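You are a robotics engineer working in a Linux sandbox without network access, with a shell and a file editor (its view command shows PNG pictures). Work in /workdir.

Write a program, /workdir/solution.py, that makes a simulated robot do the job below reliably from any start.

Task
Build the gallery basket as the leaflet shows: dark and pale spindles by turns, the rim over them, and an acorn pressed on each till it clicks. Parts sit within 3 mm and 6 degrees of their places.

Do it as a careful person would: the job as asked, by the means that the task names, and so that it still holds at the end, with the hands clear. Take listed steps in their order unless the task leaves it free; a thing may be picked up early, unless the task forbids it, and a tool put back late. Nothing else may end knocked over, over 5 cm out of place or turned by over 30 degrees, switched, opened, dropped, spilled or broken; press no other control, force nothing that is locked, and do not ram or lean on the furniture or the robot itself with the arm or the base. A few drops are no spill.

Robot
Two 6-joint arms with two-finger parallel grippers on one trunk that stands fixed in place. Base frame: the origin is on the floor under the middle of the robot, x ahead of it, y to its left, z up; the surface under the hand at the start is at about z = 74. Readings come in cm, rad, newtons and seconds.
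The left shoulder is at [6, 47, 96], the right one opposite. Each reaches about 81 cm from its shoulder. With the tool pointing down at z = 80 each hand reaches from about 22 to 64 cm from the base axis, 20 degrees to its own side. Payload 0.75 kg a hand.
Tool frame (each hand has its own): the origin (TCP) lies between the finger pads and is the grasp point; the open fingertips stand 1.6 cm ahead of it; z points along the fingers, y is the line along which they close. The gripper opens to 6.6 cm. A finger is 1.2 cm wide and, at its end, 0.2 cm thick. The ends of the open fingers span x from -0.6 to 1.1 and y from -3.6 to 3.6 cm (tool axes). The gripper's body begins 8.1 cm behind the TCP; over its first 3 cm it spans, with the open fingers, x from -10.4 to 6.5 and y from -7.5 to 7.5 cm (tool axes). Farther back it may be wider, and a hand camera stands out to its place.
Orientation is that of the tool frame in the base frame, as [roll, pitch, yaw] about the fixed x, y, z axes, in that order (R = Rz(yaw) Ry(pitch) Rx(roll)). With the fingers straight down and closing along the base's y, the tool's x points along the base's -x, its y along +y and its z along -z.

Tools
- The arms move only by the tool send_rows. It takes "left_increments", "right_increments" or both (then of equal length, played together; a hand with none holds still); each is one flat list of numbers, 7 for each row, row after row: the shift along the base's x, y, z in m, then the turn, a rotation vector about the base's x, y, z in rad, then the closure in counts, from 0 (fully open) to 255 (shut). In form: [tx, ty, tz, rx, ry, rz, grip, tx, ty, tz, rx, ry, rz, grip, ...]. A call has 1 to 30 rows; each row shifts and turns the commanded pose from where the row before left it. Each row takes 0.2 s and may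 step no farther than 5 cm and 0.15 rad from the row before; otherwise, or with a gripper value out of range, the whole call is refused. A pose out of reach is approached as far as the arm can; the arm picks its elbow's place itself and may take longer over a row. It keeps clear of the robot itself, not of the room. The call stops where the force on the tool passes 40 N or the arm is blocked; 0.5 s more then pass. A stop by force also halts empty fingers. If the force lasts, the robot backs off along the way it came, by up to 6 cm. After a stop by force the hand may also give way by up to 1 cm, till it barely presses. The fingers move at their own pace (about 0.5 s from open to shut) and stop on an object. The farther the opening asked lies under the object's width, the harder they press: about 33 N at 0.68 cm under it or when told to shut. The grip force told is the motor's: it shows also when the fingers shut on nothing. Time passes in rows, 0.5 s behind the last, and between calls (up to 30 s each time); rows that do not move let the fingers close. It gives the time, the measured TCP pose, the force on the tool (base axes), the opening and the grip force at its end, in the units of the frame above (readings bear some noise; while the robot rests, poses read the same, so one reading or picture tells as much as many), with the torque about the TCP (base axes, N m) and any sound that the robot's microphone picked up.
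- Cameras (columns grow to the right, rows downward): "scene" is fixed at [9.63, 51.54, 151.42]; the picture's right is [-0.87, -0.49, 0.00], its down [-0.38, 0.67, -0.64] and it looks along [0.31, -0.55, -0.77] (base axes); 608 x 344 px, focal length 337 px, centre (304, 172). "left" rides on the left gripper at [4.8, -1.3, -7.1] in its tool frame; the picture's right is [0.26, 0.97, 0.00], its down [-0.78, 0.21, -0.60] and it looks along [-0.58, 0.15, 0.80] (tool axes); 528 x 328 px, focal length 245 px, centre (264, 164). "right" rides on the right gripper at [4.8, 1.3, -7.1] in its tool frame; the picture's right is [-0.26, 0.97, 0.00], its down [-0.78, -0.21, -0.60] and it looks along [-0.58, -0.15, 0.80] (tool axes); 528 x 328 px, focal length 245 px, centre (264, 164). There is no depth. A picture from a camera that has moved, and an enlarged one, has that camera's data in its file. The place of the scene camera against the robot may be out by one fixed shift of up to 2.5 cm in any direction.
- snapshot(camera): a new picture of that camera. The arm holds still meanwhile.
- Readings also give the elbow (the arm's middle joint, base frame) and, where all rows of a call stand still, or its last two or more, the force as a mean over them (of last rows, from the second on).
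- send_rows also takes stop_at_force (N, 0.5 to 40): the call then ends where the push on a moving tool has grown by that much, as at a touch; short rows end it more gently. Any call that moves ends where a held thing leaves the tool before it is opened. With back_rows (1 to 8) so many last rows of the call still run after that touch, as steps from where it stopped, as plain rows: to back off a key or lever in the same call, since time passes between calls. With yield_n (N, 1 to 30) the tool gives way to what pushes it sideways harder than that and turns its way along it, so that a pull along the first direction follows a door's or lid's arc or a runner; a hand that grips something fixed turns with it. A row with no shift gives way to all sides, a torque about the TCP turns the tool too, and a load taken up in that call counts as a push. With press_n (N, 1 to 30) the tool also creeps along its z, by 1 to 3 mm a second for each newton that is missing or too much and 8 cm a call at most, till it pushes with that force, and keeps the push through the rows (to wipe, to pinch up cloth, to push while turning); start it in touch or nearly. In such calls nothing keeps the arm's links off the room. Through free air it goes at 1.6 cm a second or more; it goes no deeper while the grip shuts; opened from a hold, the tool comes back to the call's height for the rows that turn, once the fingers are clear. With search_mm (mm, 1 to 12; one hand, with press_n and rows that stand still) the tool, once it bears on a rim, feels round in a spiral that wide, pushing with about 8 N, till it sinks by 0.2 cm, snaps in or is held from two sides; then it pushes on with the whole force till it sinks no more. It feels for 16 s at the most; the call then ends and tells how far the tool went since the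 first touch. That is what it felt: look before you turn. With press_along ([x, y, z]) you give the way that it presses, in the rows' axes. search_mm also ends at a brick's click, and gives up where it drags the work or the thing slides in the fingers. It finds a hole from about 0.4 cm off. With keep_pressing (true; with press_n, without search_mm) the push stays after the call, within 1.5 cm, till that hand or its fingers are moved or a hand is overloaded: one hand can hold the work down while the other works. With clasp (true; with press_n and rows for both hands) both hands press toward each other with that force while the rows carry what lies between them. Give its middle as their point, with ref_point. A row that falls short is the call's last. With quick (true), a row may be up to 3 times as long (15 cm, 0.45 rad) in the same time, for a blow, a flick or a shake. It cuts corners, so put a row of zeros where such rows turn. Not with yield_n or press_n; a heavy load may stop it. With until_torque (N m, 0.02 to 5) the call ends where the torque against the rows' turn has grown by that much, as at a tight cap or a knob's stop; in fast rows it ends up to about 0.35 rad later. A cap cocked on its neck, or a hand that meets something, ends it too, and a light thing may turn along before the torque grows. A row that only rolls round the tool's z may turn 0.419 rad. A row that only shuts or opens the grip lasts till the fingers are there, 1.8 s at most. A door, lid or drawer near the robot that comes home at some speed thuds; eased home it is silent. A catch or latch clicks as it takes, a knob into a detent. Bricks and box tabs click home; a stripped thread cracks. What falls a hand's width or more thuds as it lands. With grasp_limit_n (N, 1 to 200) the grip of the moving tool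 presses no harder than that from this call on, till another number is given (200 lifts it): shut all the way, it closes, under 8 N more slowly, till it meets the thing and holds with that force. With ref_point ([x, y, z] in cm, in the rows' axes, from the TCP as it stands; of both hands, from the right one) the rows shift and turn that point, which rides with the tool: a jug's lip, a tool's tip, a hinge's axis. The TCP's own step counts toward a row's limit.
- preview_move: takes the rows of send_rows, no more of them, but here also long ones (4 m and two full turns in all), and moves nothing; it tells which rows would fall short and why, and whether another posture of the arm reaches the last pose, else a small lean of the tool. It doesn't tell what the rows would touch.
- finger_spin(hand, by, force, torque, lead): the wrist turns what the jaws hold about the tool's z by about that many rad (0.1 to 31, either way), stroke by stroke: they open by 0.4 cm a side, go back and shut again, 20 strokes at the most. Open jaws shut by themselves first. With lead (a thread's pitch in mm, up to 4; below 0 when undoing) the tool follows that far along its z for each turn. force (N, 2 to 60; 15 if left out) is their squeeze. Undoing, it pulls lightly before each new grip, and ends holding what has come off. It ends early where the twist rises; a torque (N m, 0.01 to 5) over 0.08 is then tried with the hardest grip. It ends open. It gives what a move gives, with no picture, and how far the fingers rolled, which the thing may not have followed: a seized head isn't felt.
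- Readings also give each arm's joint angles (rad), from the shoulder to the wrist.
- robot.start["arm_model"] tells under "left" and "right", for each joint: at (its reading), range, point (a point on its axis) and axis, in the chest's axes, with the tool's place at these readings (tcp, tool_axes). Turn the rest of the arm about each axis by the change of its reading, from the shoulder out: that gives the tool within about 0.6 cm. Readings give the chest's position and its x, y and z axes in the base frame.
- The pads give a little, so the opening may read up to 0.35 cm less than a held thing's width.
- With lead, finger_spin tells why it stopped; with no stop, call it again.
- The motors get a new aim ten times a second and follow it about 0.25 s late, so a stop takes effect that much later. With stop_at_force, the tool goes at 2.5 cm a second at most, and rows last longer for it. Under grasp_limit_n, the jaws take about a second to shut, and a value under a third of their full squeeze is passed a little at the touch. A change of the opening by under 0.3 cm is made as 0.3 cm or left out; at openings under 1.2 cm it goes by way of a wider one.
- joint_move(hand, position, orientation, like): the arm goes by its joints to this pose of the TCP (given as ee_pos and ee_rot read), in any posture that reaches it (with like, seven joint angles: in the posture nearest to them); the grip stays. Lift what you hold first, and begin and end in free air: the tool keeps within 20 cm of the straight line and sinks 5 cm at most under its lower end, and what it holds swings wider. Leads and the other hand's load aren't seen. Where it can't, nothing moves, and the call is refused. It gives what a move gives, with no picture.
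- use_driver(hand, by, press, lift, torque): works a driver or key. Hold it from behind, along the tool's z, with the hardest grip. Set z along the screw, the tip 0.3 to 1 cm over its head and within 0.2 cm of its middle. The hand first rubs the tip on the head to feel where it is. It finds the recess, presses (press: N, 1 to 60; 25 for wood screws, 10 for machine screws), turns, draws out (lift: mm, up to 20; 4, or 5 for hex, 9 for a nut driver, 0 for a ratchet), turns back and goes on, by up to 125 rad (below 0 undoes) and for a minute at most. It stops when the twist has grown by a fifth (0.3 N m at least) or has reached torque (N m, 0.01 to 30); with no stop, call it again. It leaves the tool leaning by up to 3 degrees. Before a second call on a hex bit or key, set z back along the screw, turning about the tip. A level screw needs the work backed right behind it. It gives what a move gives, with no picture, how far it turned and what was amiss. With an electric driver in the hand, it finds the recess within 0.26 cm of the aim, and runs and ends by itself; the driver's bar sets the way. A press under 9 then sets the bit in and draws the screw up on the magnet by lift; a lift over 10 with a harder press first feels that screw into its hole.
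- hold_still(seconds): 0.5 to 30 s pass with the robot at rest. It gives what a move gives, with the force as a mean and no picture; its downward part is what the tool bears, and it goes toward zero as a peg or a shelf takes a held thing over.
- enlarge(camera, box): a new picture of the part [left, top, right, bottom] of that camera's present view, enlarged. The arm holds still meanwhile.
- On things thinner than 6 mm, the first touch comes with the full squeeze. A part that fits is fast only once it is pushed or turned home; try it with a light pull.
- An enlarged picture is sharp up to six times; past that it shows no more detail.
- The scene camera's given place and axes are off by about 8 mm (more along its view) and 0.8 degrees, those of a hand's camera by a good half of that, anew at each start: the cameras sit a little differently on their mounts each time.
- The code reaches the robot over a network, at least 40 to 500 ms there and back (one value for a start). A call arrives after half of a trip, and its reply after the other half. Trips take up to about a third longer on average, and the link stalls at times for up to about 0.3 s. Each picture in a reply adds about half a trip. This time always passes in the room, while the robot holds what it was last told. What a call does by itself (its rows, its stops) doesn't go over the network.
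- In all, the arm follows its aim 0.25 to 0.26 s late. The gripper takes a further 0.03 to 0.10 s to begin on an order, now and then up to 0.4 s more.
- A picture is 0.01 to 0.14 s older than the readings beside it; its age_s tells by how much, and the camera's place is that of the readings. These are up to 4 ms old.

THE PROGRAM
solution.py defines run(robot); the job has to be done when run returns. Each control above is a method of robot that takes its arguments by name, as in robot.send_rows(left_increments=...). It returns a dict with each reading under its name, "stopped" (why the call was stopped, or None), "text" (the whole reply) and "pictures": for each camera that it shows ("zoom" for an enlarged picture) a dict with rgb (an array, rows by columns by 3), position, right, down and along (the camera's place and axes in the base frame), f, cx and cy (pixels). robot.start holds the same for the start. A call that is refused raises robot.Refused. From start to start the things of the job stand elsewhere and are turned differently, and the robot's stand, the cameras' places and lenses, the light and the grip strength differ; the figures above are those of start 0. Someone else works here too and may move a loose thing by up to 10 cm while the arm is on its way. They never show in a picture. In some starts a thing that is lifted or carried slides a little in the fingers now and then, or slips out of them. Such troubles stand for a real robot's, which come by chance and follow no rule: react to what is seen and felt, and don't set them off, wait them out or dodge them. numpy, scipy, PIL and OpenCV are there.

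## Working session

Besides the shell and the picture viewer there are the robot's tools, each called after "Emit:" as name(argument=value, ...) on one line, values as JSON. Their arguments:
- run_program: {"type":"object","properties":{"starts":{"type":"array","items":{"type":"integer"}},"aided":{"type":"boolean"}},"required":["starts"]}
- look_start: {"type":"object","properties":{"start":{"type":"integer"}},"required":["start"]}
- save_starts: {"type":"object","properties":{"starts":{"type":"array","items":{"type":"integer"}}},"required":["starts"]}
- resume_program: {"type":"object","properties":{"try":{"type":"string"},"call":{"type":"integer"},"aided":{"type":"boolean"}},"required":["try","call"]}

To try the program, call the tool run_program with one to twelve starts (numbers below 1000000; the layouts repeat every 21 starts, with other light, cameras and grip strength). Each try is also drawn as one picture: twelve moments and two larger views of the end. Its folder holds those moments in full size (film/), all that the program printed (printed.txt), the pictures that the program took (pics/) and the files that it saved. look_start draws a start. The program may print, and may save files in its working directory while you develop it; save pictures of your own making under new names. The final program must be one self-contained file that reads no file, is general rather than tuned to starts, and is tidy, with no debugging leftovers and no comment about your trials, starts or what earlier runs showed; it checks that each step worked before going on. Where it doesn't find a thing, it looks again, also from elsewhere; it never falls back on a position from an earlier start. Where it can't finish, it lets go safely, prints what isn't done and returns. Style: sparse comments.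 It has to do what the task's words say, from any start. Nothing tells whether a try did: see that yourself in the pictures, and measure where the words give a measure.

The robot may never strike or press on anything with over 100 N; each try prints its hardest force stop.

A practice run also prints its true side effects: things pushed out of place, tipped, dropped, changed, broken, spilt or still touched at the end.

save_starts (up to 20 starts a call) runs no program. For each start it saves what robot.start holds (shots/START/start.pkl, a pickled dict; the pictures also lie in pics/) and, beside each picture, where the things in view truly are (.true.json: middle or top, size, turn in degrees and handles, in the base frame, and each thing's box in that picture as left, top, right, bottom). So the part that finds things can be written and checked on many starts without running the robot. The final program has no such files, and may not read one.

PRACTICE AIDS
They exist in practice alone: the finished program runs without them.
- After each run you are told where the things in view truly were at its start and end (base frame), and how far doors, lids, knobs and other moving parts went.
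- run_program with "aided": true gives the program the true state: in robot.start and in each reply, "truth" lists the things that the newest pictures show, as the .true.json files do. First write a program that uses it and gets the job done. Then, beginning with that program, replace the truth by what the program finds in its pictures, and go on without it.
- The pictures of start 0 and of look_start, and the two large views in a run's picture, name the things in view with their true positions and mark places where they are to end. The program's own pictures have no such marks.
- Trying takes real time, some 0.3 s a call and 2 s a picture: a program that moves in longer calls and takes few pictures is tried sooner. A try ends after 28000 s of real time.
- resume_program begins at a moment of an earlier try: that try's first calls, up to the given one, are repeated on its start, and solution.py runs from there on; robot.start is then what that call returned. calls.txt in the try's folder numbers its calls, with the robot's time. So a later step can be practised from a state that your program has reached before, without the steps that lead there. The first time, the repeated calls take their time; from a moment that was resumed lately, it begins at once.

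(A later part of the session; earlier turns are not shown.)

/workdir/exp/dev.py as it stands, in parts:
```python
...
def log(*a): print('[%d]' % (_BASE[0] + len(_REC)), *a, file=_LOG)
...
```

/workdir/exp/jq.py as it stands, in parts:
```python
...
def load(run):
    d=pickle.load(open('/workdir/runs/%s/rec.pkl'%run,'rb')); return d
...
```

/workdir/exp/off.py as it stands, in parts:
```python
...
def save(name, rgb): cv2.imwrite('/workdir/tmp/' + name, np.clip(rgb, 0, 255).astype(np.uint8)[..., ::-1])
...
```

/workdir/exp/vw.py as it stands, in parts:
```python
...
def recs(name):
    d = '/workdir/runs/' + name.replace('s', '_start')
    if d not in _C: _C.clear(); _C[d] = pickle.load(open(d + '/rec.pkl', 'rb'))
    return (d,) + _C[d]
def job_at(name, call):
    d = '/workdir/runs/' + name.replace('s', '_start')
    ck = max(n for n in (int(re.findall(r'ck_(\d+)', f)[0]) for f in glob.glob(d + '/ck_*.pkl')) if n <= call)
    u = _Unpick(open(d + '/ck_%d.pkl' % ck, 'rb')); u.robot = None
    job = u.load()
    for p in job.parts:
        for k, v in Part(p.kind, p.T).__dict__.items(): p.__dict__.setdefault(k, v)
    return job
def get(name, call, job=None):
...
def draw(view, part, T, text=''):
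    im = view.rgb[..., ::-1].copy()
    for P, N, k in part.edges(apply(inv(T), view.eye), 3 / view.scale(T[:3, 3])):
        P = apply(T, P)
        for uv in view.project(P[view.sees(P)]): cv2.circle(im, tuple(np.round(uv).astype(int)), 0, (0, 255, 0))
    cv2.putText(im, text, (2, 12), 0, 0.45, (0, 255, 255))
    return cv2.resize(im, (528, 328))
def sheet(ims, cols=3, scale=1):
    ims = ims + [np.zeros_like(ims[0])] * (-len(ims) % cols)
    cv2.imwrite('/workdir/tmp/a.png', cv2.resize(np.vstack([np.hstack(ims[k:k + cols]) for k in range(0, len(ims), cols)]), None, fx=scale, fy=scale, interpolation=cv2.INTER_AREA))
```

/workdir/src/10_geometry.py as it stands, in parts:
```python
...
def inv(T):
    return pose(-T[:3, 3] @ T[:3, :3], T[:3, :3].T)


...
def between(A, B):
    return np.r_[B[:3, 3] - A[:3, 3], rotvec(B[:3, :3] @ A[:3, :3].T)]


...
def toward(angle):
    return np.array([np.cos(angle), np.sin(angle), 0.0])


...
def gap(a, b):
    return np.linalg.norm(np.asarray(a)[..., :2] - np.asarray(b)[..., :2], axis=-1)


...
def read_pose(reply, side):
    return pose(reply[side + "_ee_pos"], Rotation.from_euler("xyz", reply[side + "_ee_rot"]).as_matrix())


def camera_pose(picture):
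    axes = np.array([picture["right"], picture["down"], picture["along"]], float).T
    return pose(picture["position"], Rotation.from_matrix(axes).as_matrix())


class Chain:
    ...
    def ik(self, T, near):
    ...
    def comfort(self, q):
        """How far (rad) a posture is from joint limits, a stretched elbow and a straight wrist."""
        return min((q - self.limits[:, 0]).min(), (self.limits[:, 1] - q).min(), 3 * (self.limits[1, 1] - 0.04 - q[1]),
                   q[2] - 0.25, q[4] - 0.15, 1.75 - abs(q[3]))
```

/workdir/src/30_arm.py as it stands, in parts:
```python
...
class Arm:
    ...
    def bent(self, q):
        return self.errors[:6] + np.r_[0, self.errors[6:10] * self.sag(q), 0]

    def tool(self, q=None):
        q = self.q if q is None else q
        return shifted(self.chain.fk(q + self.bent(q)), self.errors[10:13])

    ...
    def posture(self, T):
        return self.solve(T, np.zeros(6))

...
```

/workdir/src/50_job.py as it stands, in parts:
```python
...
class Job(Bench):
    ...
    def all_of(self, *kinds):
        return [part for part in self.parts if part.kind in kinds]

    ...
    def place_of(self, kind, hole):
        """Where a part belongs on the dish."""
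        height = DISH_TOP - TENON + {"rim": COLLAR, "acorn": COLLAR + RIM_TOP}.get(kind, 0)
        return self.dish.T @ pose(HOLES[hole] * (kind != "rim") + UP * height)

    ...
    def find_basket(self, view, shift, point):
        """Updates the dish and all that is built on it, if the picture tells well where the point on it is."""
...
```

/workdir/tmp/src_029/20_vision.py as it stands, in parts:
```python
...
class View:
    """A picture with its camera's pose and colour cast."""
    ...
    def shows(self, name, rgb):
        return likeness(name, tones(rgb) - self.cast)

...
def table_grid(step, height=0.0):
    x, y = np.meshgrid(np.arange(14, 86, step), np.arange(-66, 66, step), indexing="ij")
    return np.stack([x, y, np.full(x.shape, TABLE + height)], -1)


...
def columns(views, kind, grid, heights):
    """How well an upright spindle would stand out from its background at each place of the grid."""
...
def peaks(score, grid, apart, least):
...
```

```bash
cd /workdir; for d in runs/030_*; do echo "== $d"; grep -v -e settle -e '   lower' $d/log.txt | awk '/on top/{f=1} /checkpoint/{f=0} f' | sed -e 's/  */ /g' -e 's/; the commanded.*//' | grep -v "STOP" | cut -c1-110; done
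```

```text
== runs/030_start54
== runs/030_start55
== runs/030_start56
== runs/030_start57
[759] on top right [ 0. -0. -1.] -0.16031511567350948
[760] push 10 [-0.15 0.02 -0.26] [ 2.24 3.04 14.33] 1.27
[761] SOUND heard snap
[761] push 14 [-0.14 -0.07 -0.44] [ 4.61 7.03 18.84] 1.34
[763] SETBACK the right arm did not get through: stopped in row 4 (right hand): the held thing left the tool
[930] on top right [ 0.18 0.23 -0.96] -0.2390082358288595
[931] SOUND heard snap
[931] push 10 [-0.36 -0.39 -0.47] [ 2.32 2.46 14.84] 1.27
[932] SETBACK the right arm did not get through: stopped in row 1 (right hand): the held thing left the tool
== runs/030_start58
[822] on top right [-0. -0. -1.] -0.15362404830787285
[872] on top right [-0.01 -0. -1. ] -0.10614641845469636
[873] SOUND heard snap
[873] push 10 [-0.18 -0.2 -0.35] [ 1.93 2.63 15.83] 1.23
[875] SETBACK the right arm did not get through: stopped in row 3 (right hand): the held thing left the tool
[923] on top right [-0. -0. -1.] -0.1971987321813316
[924] SOUND heard snap
[924] push 10 [-0.11 -0.28 -0.31] [ 0.91 1.37 16.84] 1.25
[926] SETBACK the right arm did not get through: stopped in row 4 (right hand): the held thing left the tool
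[1178] on top left [ 0. -0. -1.] -0.14040861623277295
[1179] push 10 [ 0.06 0.2 -0.18] [-0.26 -0.25 13.67] 1.07
[1180] SOUND heard snap
[1180] push 14 [-0.07 0.28 -0.48] [ 2.52 -4.79 18.65] 1.25
[1181] SETBACK the left arm did not get through: stopped in row 1 (left hand): the held thing left the tool
== runs/030_start59
== runs/030_start60
== runs/030_start61
== runs/030_start62
[729] on top right [ 0. 0. -1.] -0.047476101171494645
[730] push 10 [-0.28 0.11 -0.29] [ 2.64 2.96 14.72] 1.22
[731] SOUND heard snap
[731] push 14 [-0.27 0.02 -0.36] [ 4.6 4.83 19.03] 1.21
[733] SETBACK the right arm did not get through: stopped in row 1 (right hand): the held thing left the tool
[783] on top left [ 0. -0. -1.] -0.22315196187433345
[784] SOUND heard snap
[784] push 10 [-0.06 0.25 -0.28] [ 4.7 -6.48 19.33] 1.28
[786] SETBACK the left arm did not get through: stopped in row 4 (left hand): the held thing left the tool
[978] on top right [ 0. 0. -1.] -0.14683973827007152
[979] SOUND heard snap
[979] push 10 [-0.17 -0.14 -0.32] [ 2.34 4.53 15.97] 1.22
[981] SETBACK the right arm did not get through: stopped in row 4 (right hand): the held thing left the tool
[1074] on top right [ 0.06 0.08 -1. ] -0.006429279972974211
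[1075] SOUND heard snap
[1075] push 10 [-0.37 -0.28 -0.47] [ 5.22 5.74 15.63] 1.28
[1076] SETBACK the right arm did not get through: stopped in row 1 (right hand): the held thing left the tool
== runs/030_start66
== runs/030_start67
[784] on top left [ 0. 0. -1.] -0.1422974811193825
[785] push 10 [-0.07 0.11 -0.34] [ 1.95 -2.6 15.14] 1.24
[786] SOUND heard snap
[786] push 14 [-0.06 0.15 -0.45] [ 4.98 -5.91 20.41] 1.27
[788] SETBACK the left arm did not get through: stopped in row 5 (left hand): the held thing left the tool
[993] on top right [ 0.06 0.07 -1. ] -0.11221961551161713
[994] SOUND heard snap
[994] push 10 [-0.12 -0.35 -0.51] [ 4.67 4.95 15.24] 1.3
[995] SETBACK the right arm did not get through: stopped in row 1 (right hand): the held thing left the tool
== runs/030_start72
[632] on top right [-0. 0. -1.] -0.049978180178482046
[633] SOUND heard snap
[633] push 10 [-0.1 -0.2 -0.38] [ 1.55 2.84 15.5 ] 1.25
[635] SETBACK the right arm did not get through: stopped in row 4 (right hand): the held thing left the tool
[931] on top right [ 0.15 0.25 -0.96] 0.0199593787031091
[932] push 10 [-0.5 -0.86 -2.09] [0.99 2.19 7.47] 0.94
[934] SETBACK an acorn did not click
[942] on top right [ 0. -0. -1.] -0.1803105640677501
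[943] push 10 [-0.18 -0.22 -0.31] [ 3.51 5.12 16.15] 1.26
[944] SETBACK the right arm did not get through: stopped in row 3 (right hand): the held thing left the tool
[956] on top right [ 0.16 0.25 -0.96] -0.054425755390280994
[957] push 10 [-0.36 -0.59 -1.13] [ 1.84 5.36 13.43] 0.99
[959] SETBACK an acorn did not click
[1078] on top right [ 0.26 0.28 -0.93] -0.16827109552330627
[1079] push 10 [-0.76 -0.89 -1.79] [1.96 2.47 9.16] 0.97
[1081] SETBACK an acorn did not click
[1092] on top right [ 0.26 0.28 -0.93] -0.3187568268695287
[1093] SETBACK the right arm did not get through: stopped in row 3 (right hand): the held thing left the tool
```

```bash
cd /workdir; cat > exp/pushes.py <<'E'
import sys, glob, pickle, re, numpy as np
from scipy.spatial.transform import Rotation
np.set_printoptions(precision=2, suppress=True, linewidth=200)
rows = []
for d in sorted(sum([glob.glob('/workdir/runs/%s_*' % r) for r in sys.argv[1:]], [])):
    start, rec, base = pickle.load(open(d + '/rec.pkl', 'rb'))
    lines = [l for l in open(d + '/log.txt') if 'settle' not in l]
    top = False; seq = 0
    for k, l in enumerate(lines):
        if 'on top' in l: top = True
        if 'checkpoint' in l: top = False
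        m = re.match(r'\[(\d+)\] +push (\d+) \[(.*?)\] \[(.*?)\]', l)
        if not m: continue
        c = int(m[1]); name, kw, r = rec[c - base - 1]
        side = 'left' if 'left_increments' in kw else 'right'
        p = np.array(r[side + '_ee_pos']); sh = np.array([6, 47 if side == 'left' else -47])
        out = p[:2] - sh; reach = np.linalg.norm(out); out /= reach; tan = np.array([-out[1], out[0]])
        R = Rotation.from_euler('xyz', r[side + '_ee_rot']).as_matrix()
        dr, F = np.array(m[3].split(), float), np.array(m[4].split(), float)
        rows.append((int(d.split('start')[1]), c, top, int(m[2]), reach, R[:2, 2] @ out, R[:2, 2] @ tan, abs(R[:2, 1] @ out), dr[:2] @ out, dr[:2] @ tan, dr[2], F[:2] @ out, F[:2] @ tan, F[2], 'snap' in str(r.get('heard'))))
A = np.array(rows, float); np.save('/workdir/tmp/pushes.npy', A)
print('start call top force reach leanR leanT |y.out| dR dT dz FR FT Fz snap')
for top in (0, 1):
    for f in sorted(set(A[A[:, 2] == top, 3])):
        B = A[(A[:, 2] == top) & (A[:, 3] == f)]
        print(top, f, len(B), 'mean', B[:, 4:].mean(0), 'sd', B[:, 8:].std(0))
B = A[(A[:, 2] == 0) & (A[:, 3] == 8)]
for lo, hi in ((0, 52), (52, 56), (56, 60), (60, 80)):
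    C = B[(B[:, 4] > lo) & (B[:, 4] <= hi)]; print(lo, hi, len(C), C[:, 4:].mean(0))
print(A[A[:, 2] == 0][:, [0, 1, 3, 4, 5, 8, 9, 10, 11, 13, 14]][:70])
E
python3 exp/pushes.py 030
```

```text
start call top force reach leanR leanT |y.out| dR dT dz FR FT Fz snap
0 8.0 80 mean [54.17  0.08 -0.    0.08 -0.15  0.02 -0.21  6.51 -0.16 13.42  0.5 ] sd [0.12 0.06 0.11 3.43 0.43 1.55 0.5 ]
0 12.0 39 mean [53.14  0.05  0.    0.09 -0.26  0.04 -0.4   6.56 -0.11 15.51  0.46] sd [0.12 0.09 0.16 4.55 0.43 1.94 0.5 ]
0 16.0 17 mean [52.92  0.04  0.    0.07 -0.34  0.01 -0.5   7.48 -0.29 18.11  0.35] sd [0.13 0.09 0.13 4.8  0.61 1.92 0.48]
1 10.0 16 mean [53.19  0.08 -0.    0.05 -0.38  0.04 -0.59  4.21  0.04 14.58  0.5 ] sd [0.31 0.1  0.55 2.13 0.41 2.72 0.5 ]
1 14.0 4 mean [50.11  0.   -0.02  0.05 -0.17  0.12 -0.43  6.98 -0.46 19.23  1.  ] sd [0.06 0.08 0.04 1.13 0.94 0.69 0.  ]
0 52 34 [49.58 -0.04 -0.01  0.07 -0.11  0.04 -0.18  5.08 -0.18 13.57  0.38]
52 56 19 [53.75  0.08 -0.    0.1  -0.14  0.01 -0.19  6.57 -0.08 13.38  0.58]
56 60 13 [58.35  0.18  0.02  0.13 -0.22  0.   -0.27  8.12 -0.25 13.04  0.46]
60 80 14 [62.    0.27  0.    0.05 -0.21  0.02 -0.24  8.4  -0.13 13.47  0.71]
[[  54.    632.      8.     49.28   -0.11   -0.08    0.04   -0.21    2.99   12.22    1.  ]
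 [  54.    667.      8.     49.63   -0.1    -0.06    0.04   -0.17    5.15   14.42    1.  ]
 [  54.    702.      8.     53.57    0.08   -0.18    0.01   -0.1     5.97   13.52    1.  ]
 [  54.    738.      8.     49.87   -0.13   -0.25    0.04   -0.23    9.22   17.5     1.  ]
 [  54.    770.      8.     53.72    0.18   -0.23    0.07   -0.11    9.72   11.83    0.  ]
 [  54.    771.     12.     53.6     0.17   -0.35    0.14   -0.2     4.67   11.61    1.  ]
 [  54.    800.      8.     52.31    0.04   -0.24    0.07   -0.11   -0.15   11.85    0.  ]
 [  54.    801.     12.     52.31    0.05   -0.24    0.14   -0.21    7.81   16.73    1.  ]
 [  54.    865.      8.     58.6     0.17   -0.22    0.02   -0.14    7.84   15.54    1.  ]
 [  54.    950.      8.     60.13    0.17   -0.27    0.01   -0.43    0.57   10.98    0.  ]
 [  54.    951.     12.     60.04    0.18   -0.36   -0.02   -0.54   12.75   18.26    1.  ]
 [  56.    651.      8.     50.84   -0.09   -0.1    -0.02   -0.11   -1.17   13.45    1.  ]
 [  56.    685.      8.     51.61    0.06   -0.06    0.03   -0.12    4.44   13.89    1.  ]
 [  56.    718.      8.     54.19    0.1    -0.09   -0.04   -0.17    5.55   14.53    1.  ]
 [  56.    753.      8.     52.16   -0.04   -0.02    0.02   -0.06   12.62   11.91    0.  ]
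 [  56.    754.     12.     52.13   -0.04   -0.06    0.02   -0.08   12.27   15.96    0.  ]
 [  56.    755.     16.     51.98   -0.05   -0.21    0.07   -0.15    4.01   15.53    1.  ]
 [  56.    806.      8.     54.24    0.11    0.02   -0.07   -0.08    7.47   14.44    0.  ]
 [  56.    807.     12.     54.11    0.11   -0.12   -0.06   -0.2    11.36   19.5     1.  ]
 [  56.    874.      8.     59.87    0.21   -0.17   -0.     -0.12    9.28   14.55    1.  ]
 [  56.    934.      8.     57.14    0.19   -0.15   -0.07   -0.24    7.53   13.16    1.  ]
 [  56.   1015.      8.     62.47    0.28   -0.16   -0.02   -0.17   12.64   14.93    1.  ]
 [  57.    674.      8.     48.5    -0.1    -0.07    0.04   -0.25    4.45   13.37    0.  ]
 [  57.    675.     12.     48.44   -0.1    -0.13    0.04   -0.43    4.29   14.33    1.  ]
 [  57.    706.      8.     49.8    -0.11   -0.13    0.01   -0.32    7.62   13.87    0.  ]
 [  57.    707.     12.     49.77   -0.11   -0.16    0.08   -0.36    3.11   15.57    0.  ]
 [  57.    708.     16.     49.7    -0.11   -0.24    0.01   -0.52    1.36   18.3     1.  ]
 [  57.    739.      8.     51.87   -0.1    -0.05    0.05   -0.24    5.96   13.45    0.  ]
 [  57.    740.     12.     51.75   -0.1    -0.17    0.1    -0.63    7.68   17.26    0.  ]
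 [  57.    838.      8.     54.95    0.47   -0.34   -0.02   -0.14    8.13   14.88    1.  ]
 [  57.    879.      8.     57.71    0.16   -0.08    0.06   -0.4     4.54   12.96    0.  ]
 [  57.    880.     12.     57.56    0.15   -0.24    0.07   -0.53    8.03   16.33    1.  ]
 [  57.    913.      8.     59.94    0.17   -0.38   -0.08   -0.5    11.38   12.38    0.  ]
 [  57.    914.     12.     59.87    0.17   -0.45   -0.15   -0.5    19.23   16.5     0.  ]
 [  57.    915.     16.     59.77    0.17   -0.54   -0.18   -0.52   22.05   19.53    0.  ]
 [  57.    968.      8.     62.39    0.27   -0.19    0.05   -0.37   11.94   14.87    1.  ]
 [  57.   1056.      8.     63.08    0.44   -0.23    0.06   -0.17   12.11   13.43    1.  ]
 [  58.    770.      8.     46.59   -0.1    -0.01   -0.03   -0.12    5.81   14.54    0.  ]
 [  58.    771.     12.     46.44   -0.11   -0.18   -0.03   -0.52    3.41   13.12    0.  ]
 [  58.    772.     16.     46.43   -0.11   -0.18   -0.01   -0.6     1.67   15.23    1.  ]
 [  58.    805.      8.     46.06   -0.01   -0.17    0.01   -0.14    9.02   13.52    0.  ]
 [  58.    806.     12.     45.98   -0.01   -0.25    0.     -0.35    3.86   14.87    0.  ]
 [  58.    807.     16.     45.85   -0.01   -0.38   -0.     -0.44    8.89   19.03    0.  ]
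 [  58.    853.      8.     50.72   -0.1     0.05    0.     -0.13    1.58   14.33    0.  ]
 [  58.    854.     12.     50.57   -0.1    -0.1    -0.02   -0.53    5.91   15.42    0.  ]
 [  58.    855.     16.     50.6    -0.1    -0.07   -0.05   -0.55    8.27   19.48    0.  ]
 [  58.    905.      8.     51.      0.09   -0.22    0.05   -0.29    3.7    12.31    0.  ]
 [  58.    906.     12.     50.92    0.09   -0.3     0.06   -0.51    5.6    15.77    0.  ]
 [  58.    907.     16.     50.89    0.09   -0.33    0.06   -0.51    5.08   19.66    0.  ]
 [  58.    960.      8.     55.98    0.05   -0.16   -0.07   -0.36    3.14   12.      1.  ]
 [  58.   1041.      8.     56.62    0.18   -0.31   -0.02   -0.13    8.08    9.72    1.  ]
 [  58.   1104.      8.     60.01    0.16   -0.38   -0.01   -0.36   10.23   12.82    1.  ]
 [  58.   1156.      8.     50.61    0.07   -0.34    0.05   -0.44    3.83   11.43    0.  ]
 [  58.   1157.     12.     50.5     0.07   -0.45    0.14   -0.57    6.1    14.45    0.  ]
 [  59.    622.      8.     49.52   -0.02   -0.15    0.03   -0.24    4.9    15.51    1.  ]
 [  59.    653.      8.     50.2    -0.05   -0.03    0.07   -0.13    3.8    11.65    0.  ]
 [  59.    654.     12.     50.1    -0.05   -0.13    0.07   -0.22    6.26   15.9     1.  ]
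 [  59.    685.      8.     49.67   -0.11   -0.03    0.01   -0.13   11.88   17.19    1.  ]
 [  59.    717.      8.     53.34   -0.05    0.02    0.01   -0.18    7.34   14.73    1.  ]
 [  59.    778.      8.     55.5     0.16   -0.12    0.03   -0.17    5.18   15.3     1.  ]
 [  59.    832.      8.     60.8     0.2    -0.22    0.     -0.2     0.58   12.48    1.  ]
 [  59.    889.      8.     63.02    0.3    -0.08    0.1    -0.12    8.24   12.76    0.  ]
 [  59.    890.     12.     62.81    0.29   -0.29    0.14   -0.25   16.13   17.27    1.  ]
 [  59.    951.      8.     63.43    0.36   -0.1    -0.08   -0.28    7.44   13.36    1.  ]
 [  60.    686.      8.     46.59    0.07   -0.08    0.06   -0.19    3.8    13.09    1.  ]
 [  60.    718.      8.     48.65   -0.12   -0.08    0.07   -0.07    2.78   13.97    0.  ]
 [  60.    719.     12.     48.61   -0.12   -0.11    0.06   -0.25    3.71   17.81    1.  ]
 [  60.    752.      8.     48.82   -0.14    0.03    0.12   -0.13   -0.52   12.74    1.  ]
 [  60.    784.      8.     49.98    0.09   -0.21    0.08   -0.13    4.08   14.2     1.  ]
 [  60.    820.      8.     54.13    0.09   -0.2    -0.01   -0.2     9.79   14.81    1.  ]]
```

```bash
cd /workdir; cat > tmp/t1.py <<'E'
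exec(open('/workdir/exp/vw.py').read())
ims = []
for call in (595, 597):
    job, view = get('030s66', call)
    goal = job.place_of('acorn', 0)
    before = job.rim.T.copy()
    ims.append(draw(view, job.rim, job.rim.T, 'before'))
    for shift in (0.5, 1.0, 1.5):
        job, view = get('030s66', call)
        print(shift, job.find_basket(view, shift, job.dish.middle))
    print(view.cast)
    ims.append((np.dstack([view.shows(n, view.rgb.astype(float)) for n in ('table', 'creamy', 'wood')]) * 255).astype(np.uint8))
sheet(ims, 2, 1.4)
E
python3 tmp/t1.py; grep -h "basket" runs/030_*/log.txt | awk '{print $(NF-4), $(NF-2), $NF}' | sort -n | head -30 | tr '\n' ';'
```

```text
  basket [-0.   -0.1  -0.02 -0.   -0.01 -0.01] share 0.67 n 93 doubt 0.055
0.5 True
  basket [-0.   -0.1  -0.02 -0.   -0.01 -0.01] share 0.66 n 93 doubt 0.054
1.0 True
  basket [-0.   -0.1  -0.02 -0.   -0.01 -0.01] share 0.67 n 93 doubt 0.055
1.5 True
[-0.01 -0.02  0.18]
  basket [-0.05  0.18 -0.03 -0.   -0.   -0.  ] share 0.03 n 5 doubt 0.243
0.5 False
  basket [-0.49 -0.94 -0.14  0.    0.   -0.03] share 0.12 n 21 doubt 0.123
1.0 False
  basket [-0.47 -0.92 -0.12  0.   -0.   -0.04] share 0.13 n 22 doubt 0.126
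1.5 False
[-0.01 -0.02  0.16]
0.00 0 7.938;0.00 0 7.940;0.00 0 7.940;0.00 0 7.940;0.00 0 7.940;0.00 0 7.943;0.13 22 0.131;0.44 102 0.053;0.45 49 0.093;0.47 113 0.027;0.47 138 0.019;0.49 131 0.026;0.49 156 0.019;0.49 63 0.155;0.50 108 0.023;0.50 110 0.025;0.50 122 0.026;0.50 124 0.034;0.51 66 0.105;0.52 100 0.058;0.52 131 0.021;0.52 78 0.072;0.52 98 0.039;0.53 109 0.041;0.53 115 0.022;0.53 130 0.030;0.53 133 0.025;0.53 137 0.019;0.53 63 0.080;0.53 78 0.060;
```

View /workdir/tmp/a.png

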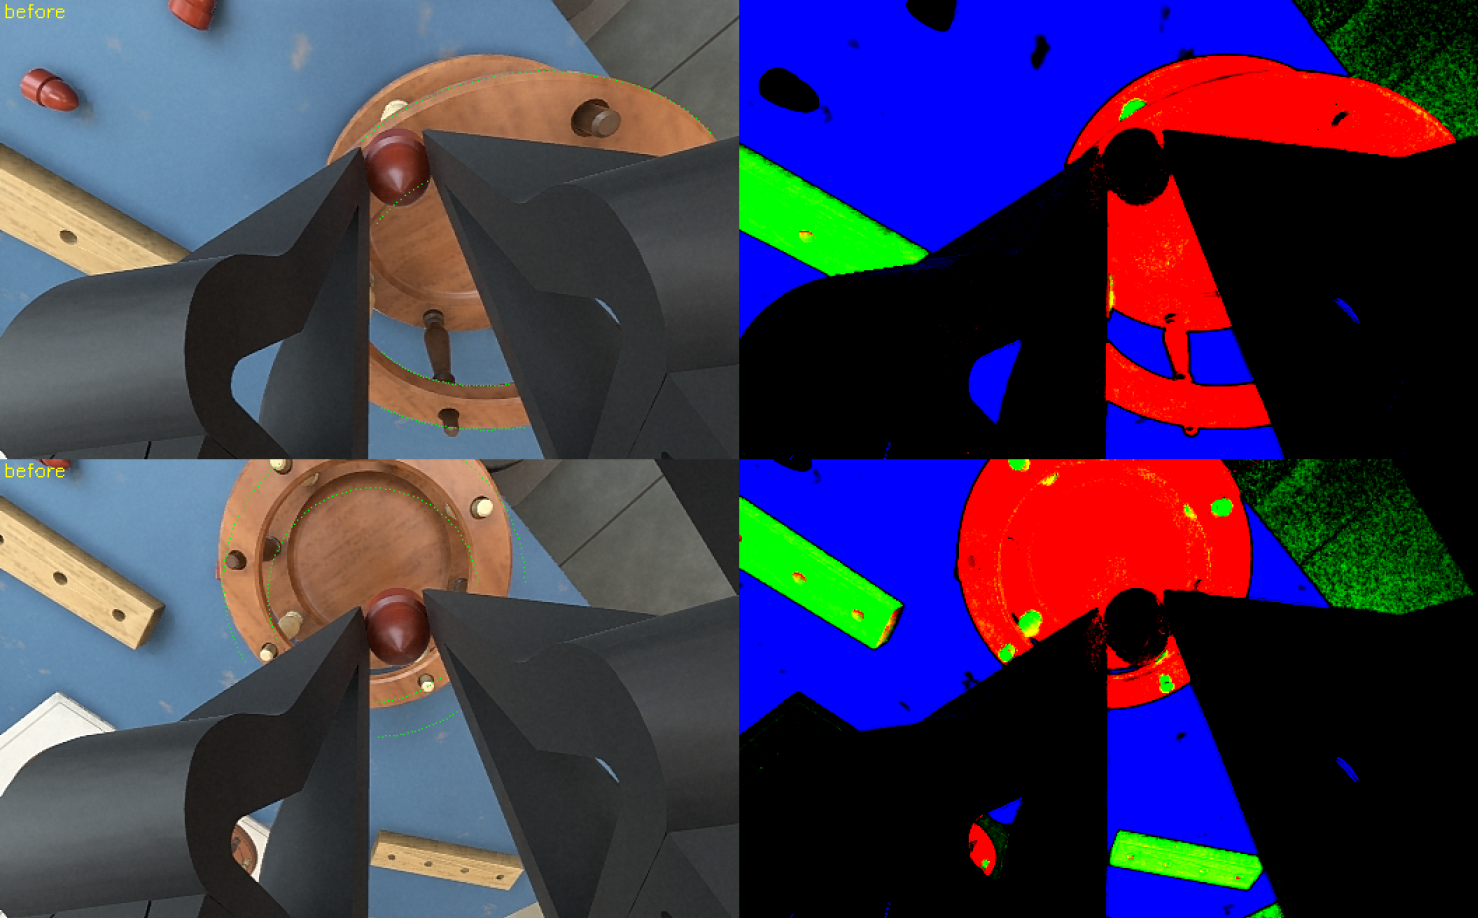

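```bash
cd /workdir; python3 exp/jq.py 030s66:right:590:600; cat > tmp/t1.py <<'E'
exec(open('/workdir/exp/vw.py').read())
d, start, rec, base = recs('030s66')
for c in range(592, 599):
    name, kw, r = rec[c - 1]
    print(c, name, len(kw.get('right_increments', [])) // 7, r['time'], r.get('right_ee_pos'), r.get('right_ee_rot'), [(k, p['position'], p.get('age_s')) for k, p in r['pictures'].items()])
job, view = get('030s66', 597)
print(job.right.errors, job.right.q)
E
python3 tmp/t1.py; grep -B6 -A3 "share 0.00 n 0 doubt" runs/030_*/log.txt | grep -v "settle\|lower" | cut -c1-170 | head -40
```

```text
030s66:right:590:600 [0.56, 0.75, 1.66, -0.11, 0.82, 0.03]
590 dq [0. 0. 0. 0. 0. 0.] aim-q [-16.4   8.5  23.2  35.3 -59.8 -53.3] rad/tan/z mm [0. 0. 0.] F [-3.  -0.6  1.7] 
591 dq [  1.7 -64.1 -12.8  -3.6  82.    1.1] aim-q [-18.1 -28.2  19.7  31.3 -53.  -43.9] rad/tan/z mm [ 0.7 -1.2 29.2] F [-0.8 -0.9 -6. ] 
592 dq [   2.3 -101.5  -14.7   -4.2   82.4    1.9] aim-q [-18.9 -29.3  20.8  34.4 -54.3 -46.5] rad/tan/z mm [ 8.  -0.7 44.4] F [-1.1  1.  -4.3] 
593 dq [ 418.2   36.5 -613.1  -25.   547.9    4.5] aim-q [ -9.7 -21.   57.6  22.2 -68.5 -25.5] rad/tan/z mm [ 63.2 194.5 138.6] F [-10.   -5.2  -0.8] 
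594 dq [ 424.    63.3 -537.3  -17.9  525.3   -9.4] aim-q [-10.2 -11.9  53.7  27.4 -63.9 -29.3] rad/tan/z mm [ 42.9 189.1 105. ] F [1.1 0.2 2.6] 
596 dq [  505.1   481.3 -1618.7     1.7  1239.5    32.5] aim-q [  -3.  -155.3  302.7   31.8 -183.5   11.8] rad/tan/z mm [ 74.3 260.7 193.3] F [0.8 0.  0.5] 
599 dq [ -503.4 -1016.2   350.5    18.    564.5    25.6] aim-q [-39.1 -31.7  47.2  30.3 -57.7 -49.9] rad/tan/z mm [-204.6 -113.2  242.1] F [ 6.5 -1.6  2.5] 
592 send_rows 1 802.1 [40.82, -27.05, 80.75] [-3.054, -0.05, -2.538] []
593 send_rows 7 804.2 [35.77, -7.27, 90.16] [-3.009, -0.052, -2.168] []
594 send_rows 2 805.2 [34.34, -8.64, 86.77] [-3.018, -0.134, -2.147] []
runs/030_start56/log.txt-[223]   at grip [-0.05 -0.03  0.06  0.    0.   -0.  ]
runs/030_start56/log.txt-[224]   gripped 0.65 [ 0.09  0.01  0.14  0.   -0.   -0.  ]
runs/030_start56/log.txt-[225] checkpoint 225 t=388
runs/030_start56/log.txt:[229]   basket [0. 0. 0. 0. 0. 0.] share 0.00 n 0 doubt 7.940
runs/030_start56/log.txt-[231]   basket [-0.01  0.01  0.02  0.   -0.01 -0.  ] share 0.86 n 157 doubt 0.041
runs/030_start56/log.txt-[233]   in hand [-0.04  0.   -0.01 -0.   -0.01  0.  ] shares [0.95] 197
--
runs/030_start61/log.txt-[274]   at grip [ 0.04 -0.02  0.12 -0.    0.    0.  ]
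runs/030_start61/log.txt-[275]   gripped 0.66 [ 0.11 -0.05  0.15 -0.   -0.    0.  ]
runs/030_start61/log.txt-[276] checkpoint 276 t=498
runs/030_start61/log.txt:[280]   basket [0. 0. 0. 0. 0. 0.] share 0.00 n 0 doubt 7.940
runs/030_start61/log.txt-[282]   basket [ 0.03 -0.01 -0.02 -0.   -0.    0.  ] share 0.87 n 148 doubt 0.041
runs/030_start61/log.txt-[284]   in hand [-0.19  0.01  0.07  0.   -0.02 -0.  ] shares [0.8] 152
--
runs/030_start61/log.txt-[304]   at grip [ 0.01 -0.13 -0.05 -0.   -0.   -0.01]
runs/030_start61/log.txt-[305]   gripped 0.65 [-0.   -0.01 -0.07  0.   -0.   -0.01]
runs/030_start61/log.txt-[306] checkpoint 306 t=545
runs/030_start61/log.txt:[310]   basket [0. 0. 0. 0. 0. 0.] share 0.00 n 0 doubt 7.938
runs/030_start61/log.txt-[312]   basket [-0.    0.2   0.01  0.01 -0.    0.01] share 0.89 n 156 doubt 0.040
runs/030_start61/log.txt-[314]   in hand [-0.16  0.03  0.07 -0.   -0.02  0.  ] shares [0.9] 166
--
runs/030_start67/log.txt-[174]   at grip [ 0.01 -0.   -0.   -0.    0.   -0.  ]
runs/030_start67/log.txt-[175]   gripped 0.68 [-0.    0.01 -0.12 -0.    0.    0.  ]
runs/030_start67/log.txt-[176] checkpoint 176 t=304
runs/030_start67/log.txt:[180]   basket [0. 0. 0. 0. 0. 0.] share 0.00 n 0 doubt 7.940
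runs/030_start67/log.txt-[182]   basket [ 0.01 -0.02  0.01  0.   -0.    0.  ] share 0.79 n 151 doubt 0.044
runs/030_start67/log.txt-[184]   in hand [-0.1   0.01  0.01 -0.   -0.02  0.  ] shares [0.91] 195
--
runs/030_start67/log.txt-[193]   missed
runs/030_start67/log.txt:[195]   basket [0. 0. 0. 0. 0. 0.] share 0.00 n 0 doubt 7.943
runs/030_start67/log.txt-[199]   basket [ 0.02  0.04  0.02  0.   -0.    0.  ] share 0.79 n 156 doubt 0.045
runs/030_start67/log.txt-[203]   in hand [-0.05  0.01  0.   -0.   -0.01  0.  ] shares [0.92] 194
--
runs/030_start72/log.txt-[189]   at grip [-0.07 -0.08  0.01 -0.    0.    0.01]
runs/030_start72/log.txt-[190]   gripped 0.65 [-0.01  0.    0.06 -0.   -0.    0.  ]
runs/030_start72/log.txt-[191] checkpoint 191 t=320
runs/030_start72/log.txt:[195]   basket [0. 0. 0. 0. 0. 0.] share 0.00 n 0 doubt 7.940
runs/030_start72/log.txt-[197]   basket [ 0.   -0.02  0.    0.01 -0.    0.  ] share 0.91 n 156 doubt 0.036
runs/030_start72/log.txt-[199]   in hand [-0.09 -0.01  0.03  0.   -0.   -0.  ] shares [0.91] 193Traceback (most recent call last):
  File "/workdir/tmp/t1.py", line 5, in <module>
    print(c, name, len(kw.get('right_increments', [])) // 7, r['time'], r.get('right_ee_pos'), r.get('right_ee_rot'), [(k, p['position'], p.get('age_s')) for k, p in r['pictures'].items()])
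                                                             ~^^^^^^^^
KeyError: 'time'
```

```bash
cd /workdir; cat > tmp/t1.py <<'E'
exec(open('/workdir/exp/vw.py').read())
d, start, rec, base = recs('030s66')
np.set_printoptions(precision=3)
job = job_at('030s66', 597); ch = job.right.chain
for c in (580, 592, 593, 594, 596, 599):
    name, kw, r = rec[c - 1]
    if name != 'send_rows' or 'right_increments' not in kw: continue
    q = ch.ik(read_pose(r, 'right'), np.zeros(6)); ja = np.array(r['right_joint angles'])
    print(c, len(kw['right_increments']) // 7, r['time'], r['right_ee_pos'], r['right_ee_rot'], q, ja, r['right_elbow'], [k for k in r if not k.startswith(('left', 'right', 'chest'))])
print(ch.limits, ch.upper, ch.fore, ch.hand)
print(job.right.errors)
print(rec[595][2]['text'])
E
python3 tmp/t1.py; cat exp/jq.py
```

```text
580 4 790.6 [40.57, -26.89, 79.9] [-3.07, -0.061, -2.529] [ 0.564  0.668  1.642 -0.096  0.891  0.012] [ 0.564  0.471  0.     1.84  -0.096  0.89   0.01 ] [21.99, -36.91, 120.0] ['stopped', 'text', 'time', 'pictures']
592 1 802.1 [40.82, -27.05, 80.75] [-3.054, -0.05, -2.538] [ 0.565  0.648  1.643 -0.114  0.901  0.033] [ 0.564  0.452  0.     1.838 -0.113  0.904  0.03 ] [21.6, -37.11, 120.4] ['stopped', 'text', 'time', 'pictures']
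593 7 804.2 [35.77, -7.27, 90.16] [-3.009, -0.052, -2.168] [ 0.981  0.786  1.044 -0.135  1.366  0.035] [ 0.981  0.59   0.     1.239 -0.134  1.368  0.033] [18.01, -29.01, 117.61] ['stopped', 'text', 'time', 'pictures']
594 2 805.2 [34.34, -8.64, 86.77] [-3.018, -0.134, -2.147] [ 0.987  0.813  1.12  -0.128  1.344  0.021] [ 0.986  0.618  0.     1.314 -0.127  1.347  0.019] [18.29, -28.5, 117.01] ['stopped', 'text', 'time', 'pictures']
596 6 807.3 [33.59, -0.83, 95.58] [-3.025, -0.176, -2.189] [ 1.068  1.231  0.039 -0.108  2.058  0.063] [ 1.068  1.031  0.     0.241 -0.108  2.056  0.061] [19.88, -21.81, 106.3] ['stopped', 'text', 'time', 'pictures']
599 18 812.9 [27.94, -47.51, 100.54] [-3.052, 0.022, -3.121] [ 0.059 -0.267  2.008 -0.092  1.383  0.056] [ 0.058 -0.463  0.     2.204 -0.091  1.382  0.054] [-2.1, -47.51, 125.5] ['stopped', 'text', 'time', 'pictures']
[[-3.054  3.054]
 [-1.619  1.418]
 [-0.161  2.91 ]
 [-3.054  3.054]
 [-1.833  2.199]
 [-3.054  3.054]] 30.585558683797164 29.991888903501895 19.971702481260827
[-0.043 -0.006 -0.013  0.106  0.021 -0.028  0.001  0.002 -0.002 -0.003  0.008 -0.209 -0.266 -0.887  0.768  0.428  0.004  0.002  0.003]
time: 807.3
left_ee_pos: [31.85, 46.51, 109.94]
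left_ee_rot: [-3.093, -0.028, -3.091]
left_wrist_force: [0.8, 0.3, -0.7]
left_torque: [-0.01, -0.02, -0.03]
left_grip_width: 2.96
left_grasp_force: 0.0
left_joint angles: [-0.019, -0.307, 0.0, 1.763, 0.051, 1.714, 0.038]
left_elbow: [2.6, 46.89, 126.42]
right_ee_pos: [33.59, -0.83, 95.58]
right_ee_rot: [-3.025, -0.176, -2.189]
right_wrist_force: [0.7, 0.4, 0.5]
right_torque: [-0.21, 0.09, 0.0]
right_grip_width: 1.68
right_grasp_force: 32.5
right_joint angles: [1.068, 1.031, 0.0, 0.241, -0.108, 2.056, 0.061]
right_elbow: [19.88, -21.81, 106.3]
right joints allow a turn about the tool's z of: [2.967, -2.967]
chest position: [0.01, -0.01, 96.0]
chest axes: [[1.0, 0.0, 0.0], [0.0, 1.0, 0.0], [0.0, 0.0, 1.0]]
import sys,pickle,re
src=''.join(open('/workdir/src/'+f).read() for f in ['10_geometry.py','20_vision.py','30_arm.py'])
exec(src)
np.set_printoptions(precision=1,suppress=True,linewidth=200)
def load(run):
    d=pickle.load(open('/workdir/runs/%s/rec.pkl'%run,'rb')); return d
def track(run,side):
    start,rec,base=load(run)
    ch=Chain(start,side); cmd=read_pose(start,side); out={}
    q=ch.ik(cmd,np.zeros(6)); qa=q
    for i,(n,kw,r) in enumerate(rec):
        if n=='send_rows' and side+'_increments' in kw:
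            for row in np.array(kw[side+'_increments']).reshape(-1,7):
                cmd=nudge(cmd,np.r_[row[:3]*100,row[3:6]]); qa=ch.ik(cmd,qa)
            q=ch.ik(read_pose(r,side),qa)
            if r['stopped'] or any('out of reach' in k for k in r): cmd=read_pose(r,side); qa=q
            out[i+1+base]=(q,qa,r)
    return ch,out
if __name__=='__main__':
    for spec in sys.argv[1:]:
        run,side,lo,hi=spec.split(':'); ch,out=track(run.replace('s','_start'),side)
        q0=None
        for c in range(int(lo),int(hi)+1):
            if c in out:
                q,qa,r=out[c]
                if q0 is None: q0=q; p0=apply(ch.fk(q),TIP); print(spec,np.round(q,2).tolist()); out_=unit((p0-ch.shoulder)*(1,1,0))
                d=apply(ch.fk(q),TIP)-p0; F=np.array(r.get(side+'_mean force',r[side+'_wrist_force']))
                print(c,'dq',1000*(q-q0),'aim-q',1000*(qa-q),'rad/tan/z mm',10*np.array([d@out_,d@np.cross(UP,out_),d[2]]),'F',np.array([F@out_,F@np.cross(UP,out_),F[2]]),r.get('heard',''))
```

```bash
cd /workdir; cat > tmp/t1.py <<'E'
exec(open('/workdir/exp/vw.py').read())
for name in ('030s66', '030s72', '030s58', '030s62'):
    d, start, rec, base = recs(name)
    last = {s: read_pose(start, s) for s in ('left', 'right')}
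    mount = {s: inv(last[s]) @ camera_pose(start['pictures'][s]) for s in last}
    out = []
    for c, (n, kw, r) in enumerate(rec, 1):
        for s in last:
            if s + '_increments' in kw: last[s] = read_pose(r, s)
        for p in r['pictures'].values():
            s = kw['camera']; e = between(last[s] @ mount[s], camera_pose(p))
            out.append((c, np.linalg.norm(e[:3]), np.linalg.norm(e[3:]), p.get('age_s', -1)))
    out = np.array(out); print(name, len(out), np.median(out[:, 1:], 0), out[np.argsort(-out[:, 1])[:5]].round(3).tolist())
print(rec[4][2].keys(), rec[4][2]['text'], list(rec[4][2]['pictures'].values())[0].keys())
job, view = get('030s66', 597)
print(job.right.q, job.right.bent(job.right.q), job.right.posture(job.right.tool()), job.right.comfort(job.right.tool()))
E
python3 tmp/t1.py
```

```text
030s66 146 [0.08 0.   0.12] [[42.0, 0.291, 0.002, 0.119], [44.0, 0.29, 0.004, 0.138], [180.0, 0.284, 0.005, 0.134], [178.0, 0.283, 0.004, 0.121], [36.0, 0.239, 0.003, 0.113]]
030s72 233 [0.1  0.   0.09] [[529.0, 0.257, 0.001, 0.084], [675.0, 0.23, 0.003, 0.071], [1125.0, 0.226, 0.004, 0.073], [1148.0, 0.225, 0.003, 0.087], [526.0, 0.225, 0.002, 0.089]]
030s58 212 [0.12 0.   0.1 ] [[44.0, 0.354, 0.001, 0.119], [91.0, 0.342, 0.003, 0.117], [42.0, 0.341, 0.003, 0.115], [93.0, 0.337, 0.003, 0.098], [668.0, 0.326, 0.004, 0.113]]
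030s62 218 [0.07 0.   0.03] [[159.0, 0.233, 0.002, 0.014], [42.0, 0.223, 0.003, 0.014], [990.0, 0.222, 0.004, 0.041], [1083.0, 0.21, 0.005, 0.02], [44.0, 0.206, 0.003, 0.044]]
dict_keys(['stopped', 'text', 'taken', 'pictures']) taken dict_keys(['position', 'right', 'down', 'along', 'f', 'cx', 'cy', 'age_s', 'rgb'])
[ 1.07  1.23  0.04 -0.11  2.06  0.06] [-0.04 -0.   -0.01  0.11  0.02 -0.03] [ 1.07  1.23  0.04 -0.11  2.06  0.06] -0.21143817013833932
```

```bash
cd /workdir; cat > tmp/t1.py <<'E'
exec(open('/workdir/exp/vw.py').read())
np.set_printoptions(precision=3)
for name in ('030s66',):
    d, start, rec, base = recs(name)
    last = {s: read_pose(start, s) for s in ('left', 'right')}
    mount = {s: inv(last[s]) @ camera_pose(start['pictures'][s]) for s in last}
    for c, (n, kw, r) in enumerate(rec, 1):
        for s in last:
            if s + '_increments' in kw: last[s] = read_pose(r, s); rows = np.array(kw[s + '_increments']).reshape(-1, 7)
        for p in r['pictures'].values():
            s = kw['camera']; tool = camera_pose(p) @ inv(mount[s]); e = between(last[s], tool)
            nx = rec[c] if c < len(rec) else None
            still = nx and s + '_increments' in nx[1] and not np.array(nx[1][s + '_increments']).reshape(-1, 7)[:, :6].any()
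            if 30 < c < 60 or 570 < c < 600 or 225 < c < 260: print(c, n, s, e[:3], e[3:], 'tool', e[:3] @ tool[:3, :3], 'last rows', len(rows), between(last[s], read_pose(nx[2], s))[:3] if still else '')
E
python3 tmp/t1.py
```

```text
32 snapshot right [0.005 0.094 0.077] [-0.001 -0.002 -0.001] tool [-0.079  0.055 -0.074] last rows 7 
34 enlarge right [-0.048 -0.012  0.052] [ 0.004 -0.001  0.001] tool [ 0.028 -0.015 -0.064] last rows 13 
36 enlarge right [-0.049  0.218  0.088] [ 0.    -0.003  0.002] tool [-0.237  0.016 -0.034] last rows 22 
38 enlarge right [0.001 0.134 0.113] [-0.002 -0.002 -0.   ] tool [-0.159  0.055 -0.049] last rows 9 
40 enlarge right [0.024 0.036 0.131] [-0.002  0.     0.   ] tool [-0.085  0.022 -0.106] last rows 10 
42 enlarge right [-0.172  0.229 -0.038] [ 0.001 -0.002  0.   ] tool [-0.278 -0.072  0.028] last rows 21 
44 enlarge right [-0.272  0.083 -0.03 ] [ 0.003 -0.002  0.002] tool [-0.2   -0.203 -0.032] last rows 12 
46 enlarge right [0.021 0.164 0.043] [-0.002 -0.002  0.001] tool [-0.155  0.067 -0.025] last rows 25 
49 enlarge left [ 0.052  0.091 -0.016] [ 0.001 -0.003 -0.001] tool [ 0.104 -0.015  0.014] last rows 22 
51 enlarge left [ 0.033  0.019 -0.009] [0.001 0.001 0.   ] tool [-0.029  0.021  0.016] last rows 23 
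53 enlarge left [ 0.049  0.019 -0.017] [ 0.003 -0.001 -0.001] tool [-0.017  0.048  0.022] last rows 8 
55 enlarge left [ 0.031  0.032 -0.039] [ 0.003 -0.001 -0.001] tool [0.036 0.038 0.026] last rows 9 
57 enlarge left [0.048 0.001 0.019] [ 0.001  0.001 -0.   ] tool [-0.036 -0.03  -0.021] last rows 22 
59 enlarge left [0.128 0.009 0.03 ] [-0.002 -0.002 -0.   ] tool [ 0.037 -0.126  0.005] last rows 13 
233 snapshot right [-0.008  0.171  0.078] [-0.001 -0.002  0.   ] tool [-0.168  0.066 -0.052] last rows 2 
234 enlarge right [-0.008  0.181  0.088] [-0.001 -0.002  0.   ] tool [-0.179  0.069 -0.06 ] last rows 2 
245 enlarge right [0.013 0.144 0.085] [-0.    -0.002  0.001] tool [-0.151  0.035 -0.065] last rows 1 [ 0.03 -0.01  0.14]
250 enlarge right [0.033 0.087 0.024] [-0.002 -0.001  0.   ] tool [-0.074  0.053 -0.03 ] last rows 2 
254 enlarge right [0.065 0.098 0.03 ] [-0.002 -0.001  0.001] tool [-0.107  0.045 -0.036] last rows 1 [ 0.08  0.   -0.02]
576 enlarge right [ 0.029  0.065 -0.038] [-0.001 -0.     0.001] tool [-0.071  0.036  0.012] last rows 23 [-0.01  0.02  0.04]
579 enlarge right [0.054 0.096 0.014] [-0.002 -0.002  0.001] tool [-0.098  0.045 -0.027] last rows 5 
582 enlarge right [ 0.018  0.09  -0.019] [-0.003 -0.002  0.002] tool [-0.068  0.064  0.01 ] last rows 1 [-0.02 -0.17 -0.2 ]
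595 snapshot right [0.019 0.14  0.025] [-0.002 -0.001  0.002] tool [-0.123  0.054 -0.049] last rows 2 
597 snapshot right [0.023 0.161 0.018] [-0.    -0.002  0.002] tool [-0.139  0.069 -0.052] last rows 6 
```

```bash
cd /workdir; cat > exp/racks.py <<'E'
exec(open('/workdir/exp/vw.py').read())
import time
def survey_views(name):
    f = '/workdir/tmp/sv_%s.pkl' % name
    d = '/workdir/runs/' + name.replace('s', '_start')
    first = min(int(re.findall(r'ck_(\d+)', f)[0]) for f in glob.glob(d + '/ck_*.pkl'))
    job = job_at(name, first)
    if not os.path.exists(f):
        d, start, rec, base = recs(name)
        calls = []
        for c, (n, kw, r) in enumerate(rec, 1):
            if n == 'enlarge': break
            if n == 'snapshot': calls.append(c)
        vs = [get(name, c, job)[1] for c in calls[:14]]
        pickle.dump([(dict(rgb=v.rgb, f=v.f, cx=v.centre[0] + .5, cy=v.centre[1] + .5), v.T, v.tool, v.opening, v.cast) for v in vs], open(f, 'wb'))
    return job, [View(*a) for a in pickle.load(open(f, 'rb'))]
def true_row(name, kind):
    d = '/workdir/runs/' + name.replace('s', '_start')
    return None
NAMES = [os.path.basename(d).replace('_start', 's') for r in ('029', '030') for d in sorted(glob.glob('/workdir/runs/%s_*' % r))]
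E
cat > tmp/t1.py <<'E'
exec(open('/workdir/exp/racks.py').read())
for name in NAMES:
    job, views = survey_views(name)
    grid = table_grid(0.5)[16:-16, 24:-16]
    dark = np.array([p.T[:3, 3] for p in job.all_of('dark')])
    score = columns(views, 'pale', grid, (4, 5.5, 7, 8.2, 9.5))
    near = gap(grid[:, :, None], dark).min(-1) < 7
    out = []
    for s in (score * near, score * ~near):
        steps = np.arange(4)[:, None] * 5.0
        rows = np.array([p + steps * toward(a) for p, _ in peaks(s, grid, 3.0, 0.05)[:6] for a in np.arange(0, 6.28, 0.02)])
        votes = ndimage.map_coordinates(s, (2 * (rows - grid[0, 0])).T[:2], order=1)
        best = (votes.sum(0) + votes.min(0)).argmax(); out += [votes[:, best], rows[best][[0, 3], :2].ravel().round(1)]
    print(name, len(views), 'false', out[0], 'true', out[2], out[3])
E
python3 tmp/t1.py; for d in runs/030_*; do echo $d $(grep -A1 "plan pale\|plan dark" $d/log.txt | grep refit | awk '{gsub(/[][]/," "); printf "%.1f ", sqrt($4*$4+$5*$5)}'); done
```

```text
029s42 14 false [0.32 0.22 0.19 0.19] true [0.63 0.53 0.44 0.53] [53.5 18.  54.9 32.9]
029s43 14 false [0.46 0.37 0.21 0.18] true [0.71 0.63 0.67 0.73] [61.  24.  61.8 39. ]
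029s44 14 false [0.31 0.33 0.27 0.23] true [0.74 0.52 0.51 0.45] [60.5 30.5 55.9 16.2]
029s45 14 false [0.3  0.26 0.33 0.34] true [0.79 0.55 0.61 0.57] [61.5 25.  54.7 38.4]
029s46 14 false [0.31 0.18 0.16 0.18] true [0.82 0.6  0.49 0.57] [63.  22.5 57.6 36.5]
029s47 14 false [0.34 0.3  0.31 0.25] true [0.36 0.31 0.3  0.61] [47.  32.5 50.1 47.2]
029s48 14 false [0.36 0.29 0.24 0.22] true [0.68 0.44 0.46 0.58] [55.  22.  54.3 37. ]
029s49 14 false [0.38 0.29 0.18 0.26] true [0.71 0.43 0.48 0.54] [54.5 38.5 54.  23.5]
029s50 14 false [0.34 0.19 0.16 0.19] true [0.81 0.48 0.39 0.41] [56.5 43.5 53.6 28.8]
029s51 14 false [0.38 0.22 0.19 0.24] true [0.82 0.67 0.56 0.58] [57.  44.5 58.3 29.6]
029s52 14 false [0.32 0.29 0.26 0.23] true [0.65 0.61 0.6  0.64] [61.5 24.  62.9 38.9]
029s53 14 false [0.54 0.21 0.29 0.22] true [0.45 0.31 0.41 0.68] [50.5 28.5 51.3 43.5]
030s54 14 false [0.38 0.37 0.31 0.26] true [0.68 0.56 0.49 0.6 ] [58.  22.  56.7 36.9]
030s55 14 false [0.49 0.42 0.41 0.38] true [0.37 0.3  0.33 0.65] [50.  27.  53.4 41.6]
030s56 14 false [0.36 0.18 0.16 0.22] true [0.64 0.51 0.45 0.74] [59.5 29.  61.2 43.9]
030s57 14 false [0.33 0.3  0.21 0.22] true [0.68 0.57 0.6  0.67] [57.5 15.5 62.1 29.8]
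030s58 14 false [0.41 0.34 0.3  0.22] true [0.74 0.64 0.65 0.62] [58.5 12.5 59.3 27.5]
030s59 14 false [0.28 0.29 0.23 0.34] true [0.61 0.54 0.6  0.7 ] [56.5 30.  56.3 15. ]
030s60 14 false [0.38 0.23 0.21 0.18] true [0.58 0.44 0.43 0.62] [51.5 12.  55.8 26.4]
030s61 14 false [0.34 0.22 0.14 0.18] true [0.48 0.53 0.49 0.76] [54.  32.5 55.4 47.4]
030s62 14 false [0.24 0.21 0.21 0.19] true [0.4  0.38 0.42 0.59] [53.  21.5 57.9 35.7]
030s66 14 false [0.3  0.3  0.33 0.32] true [0.64 0.56 0.59 0.67] [54.5 38.  61.3 24.6]
030s67 14 false [0.23 0.18 0.19 0.19] true [0.83 0.61 0.59 0.55] [63.5 22.5 57.  36. ]
030s72 14 false [0.4  0.23 0.19 0.25] true [0.69 0.57 0.61 0.7 ] [58.5 29.5 56.9 44.4]
runs/030_start54 0.1 0.0 0.0 0.1 0.1 0.1 0.2 0.3
runs/030_start55 0.2 0.1 0.5 0.8 0.3 0.2 0.1 0.3
runs/030_start56 0.3 0.2 0.2 0.3 0.4 0.4 0.6 0.4
runs/030_start57 0.3 0.4 0.2 0.1 0.2 0.2 0.1 0.3
runs/030_start58 0.3 0.2 0.3 0.4 0.0 0.2 0.2 0.4
runs/030_start59 0.2 0.2 0.2 0.6 0.1 0.2 0.3 0.6
runs/030_start60 0.2 0.3 0.1 0.1 0.3 0.3 0.4 0.6
runs/030_start61 0.0 0.3 0.2 0.2 0.3 0.2 0.4 0.2
runs/030_start62 0.2 0.1 0.2 0.3 0.2 0.2 0.1 0.4
runs/030_start66 0.2 0.1 0.1 0.1 0.4 0.3 0.1 0.4
runs/030_start67 0.2 0.3 0.5 0.6 0.3 0.2 0.1 0.2
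runs/030_start72 0.3 0.1 0.3 0.1 0.3 0.4 0.5 0.6
```

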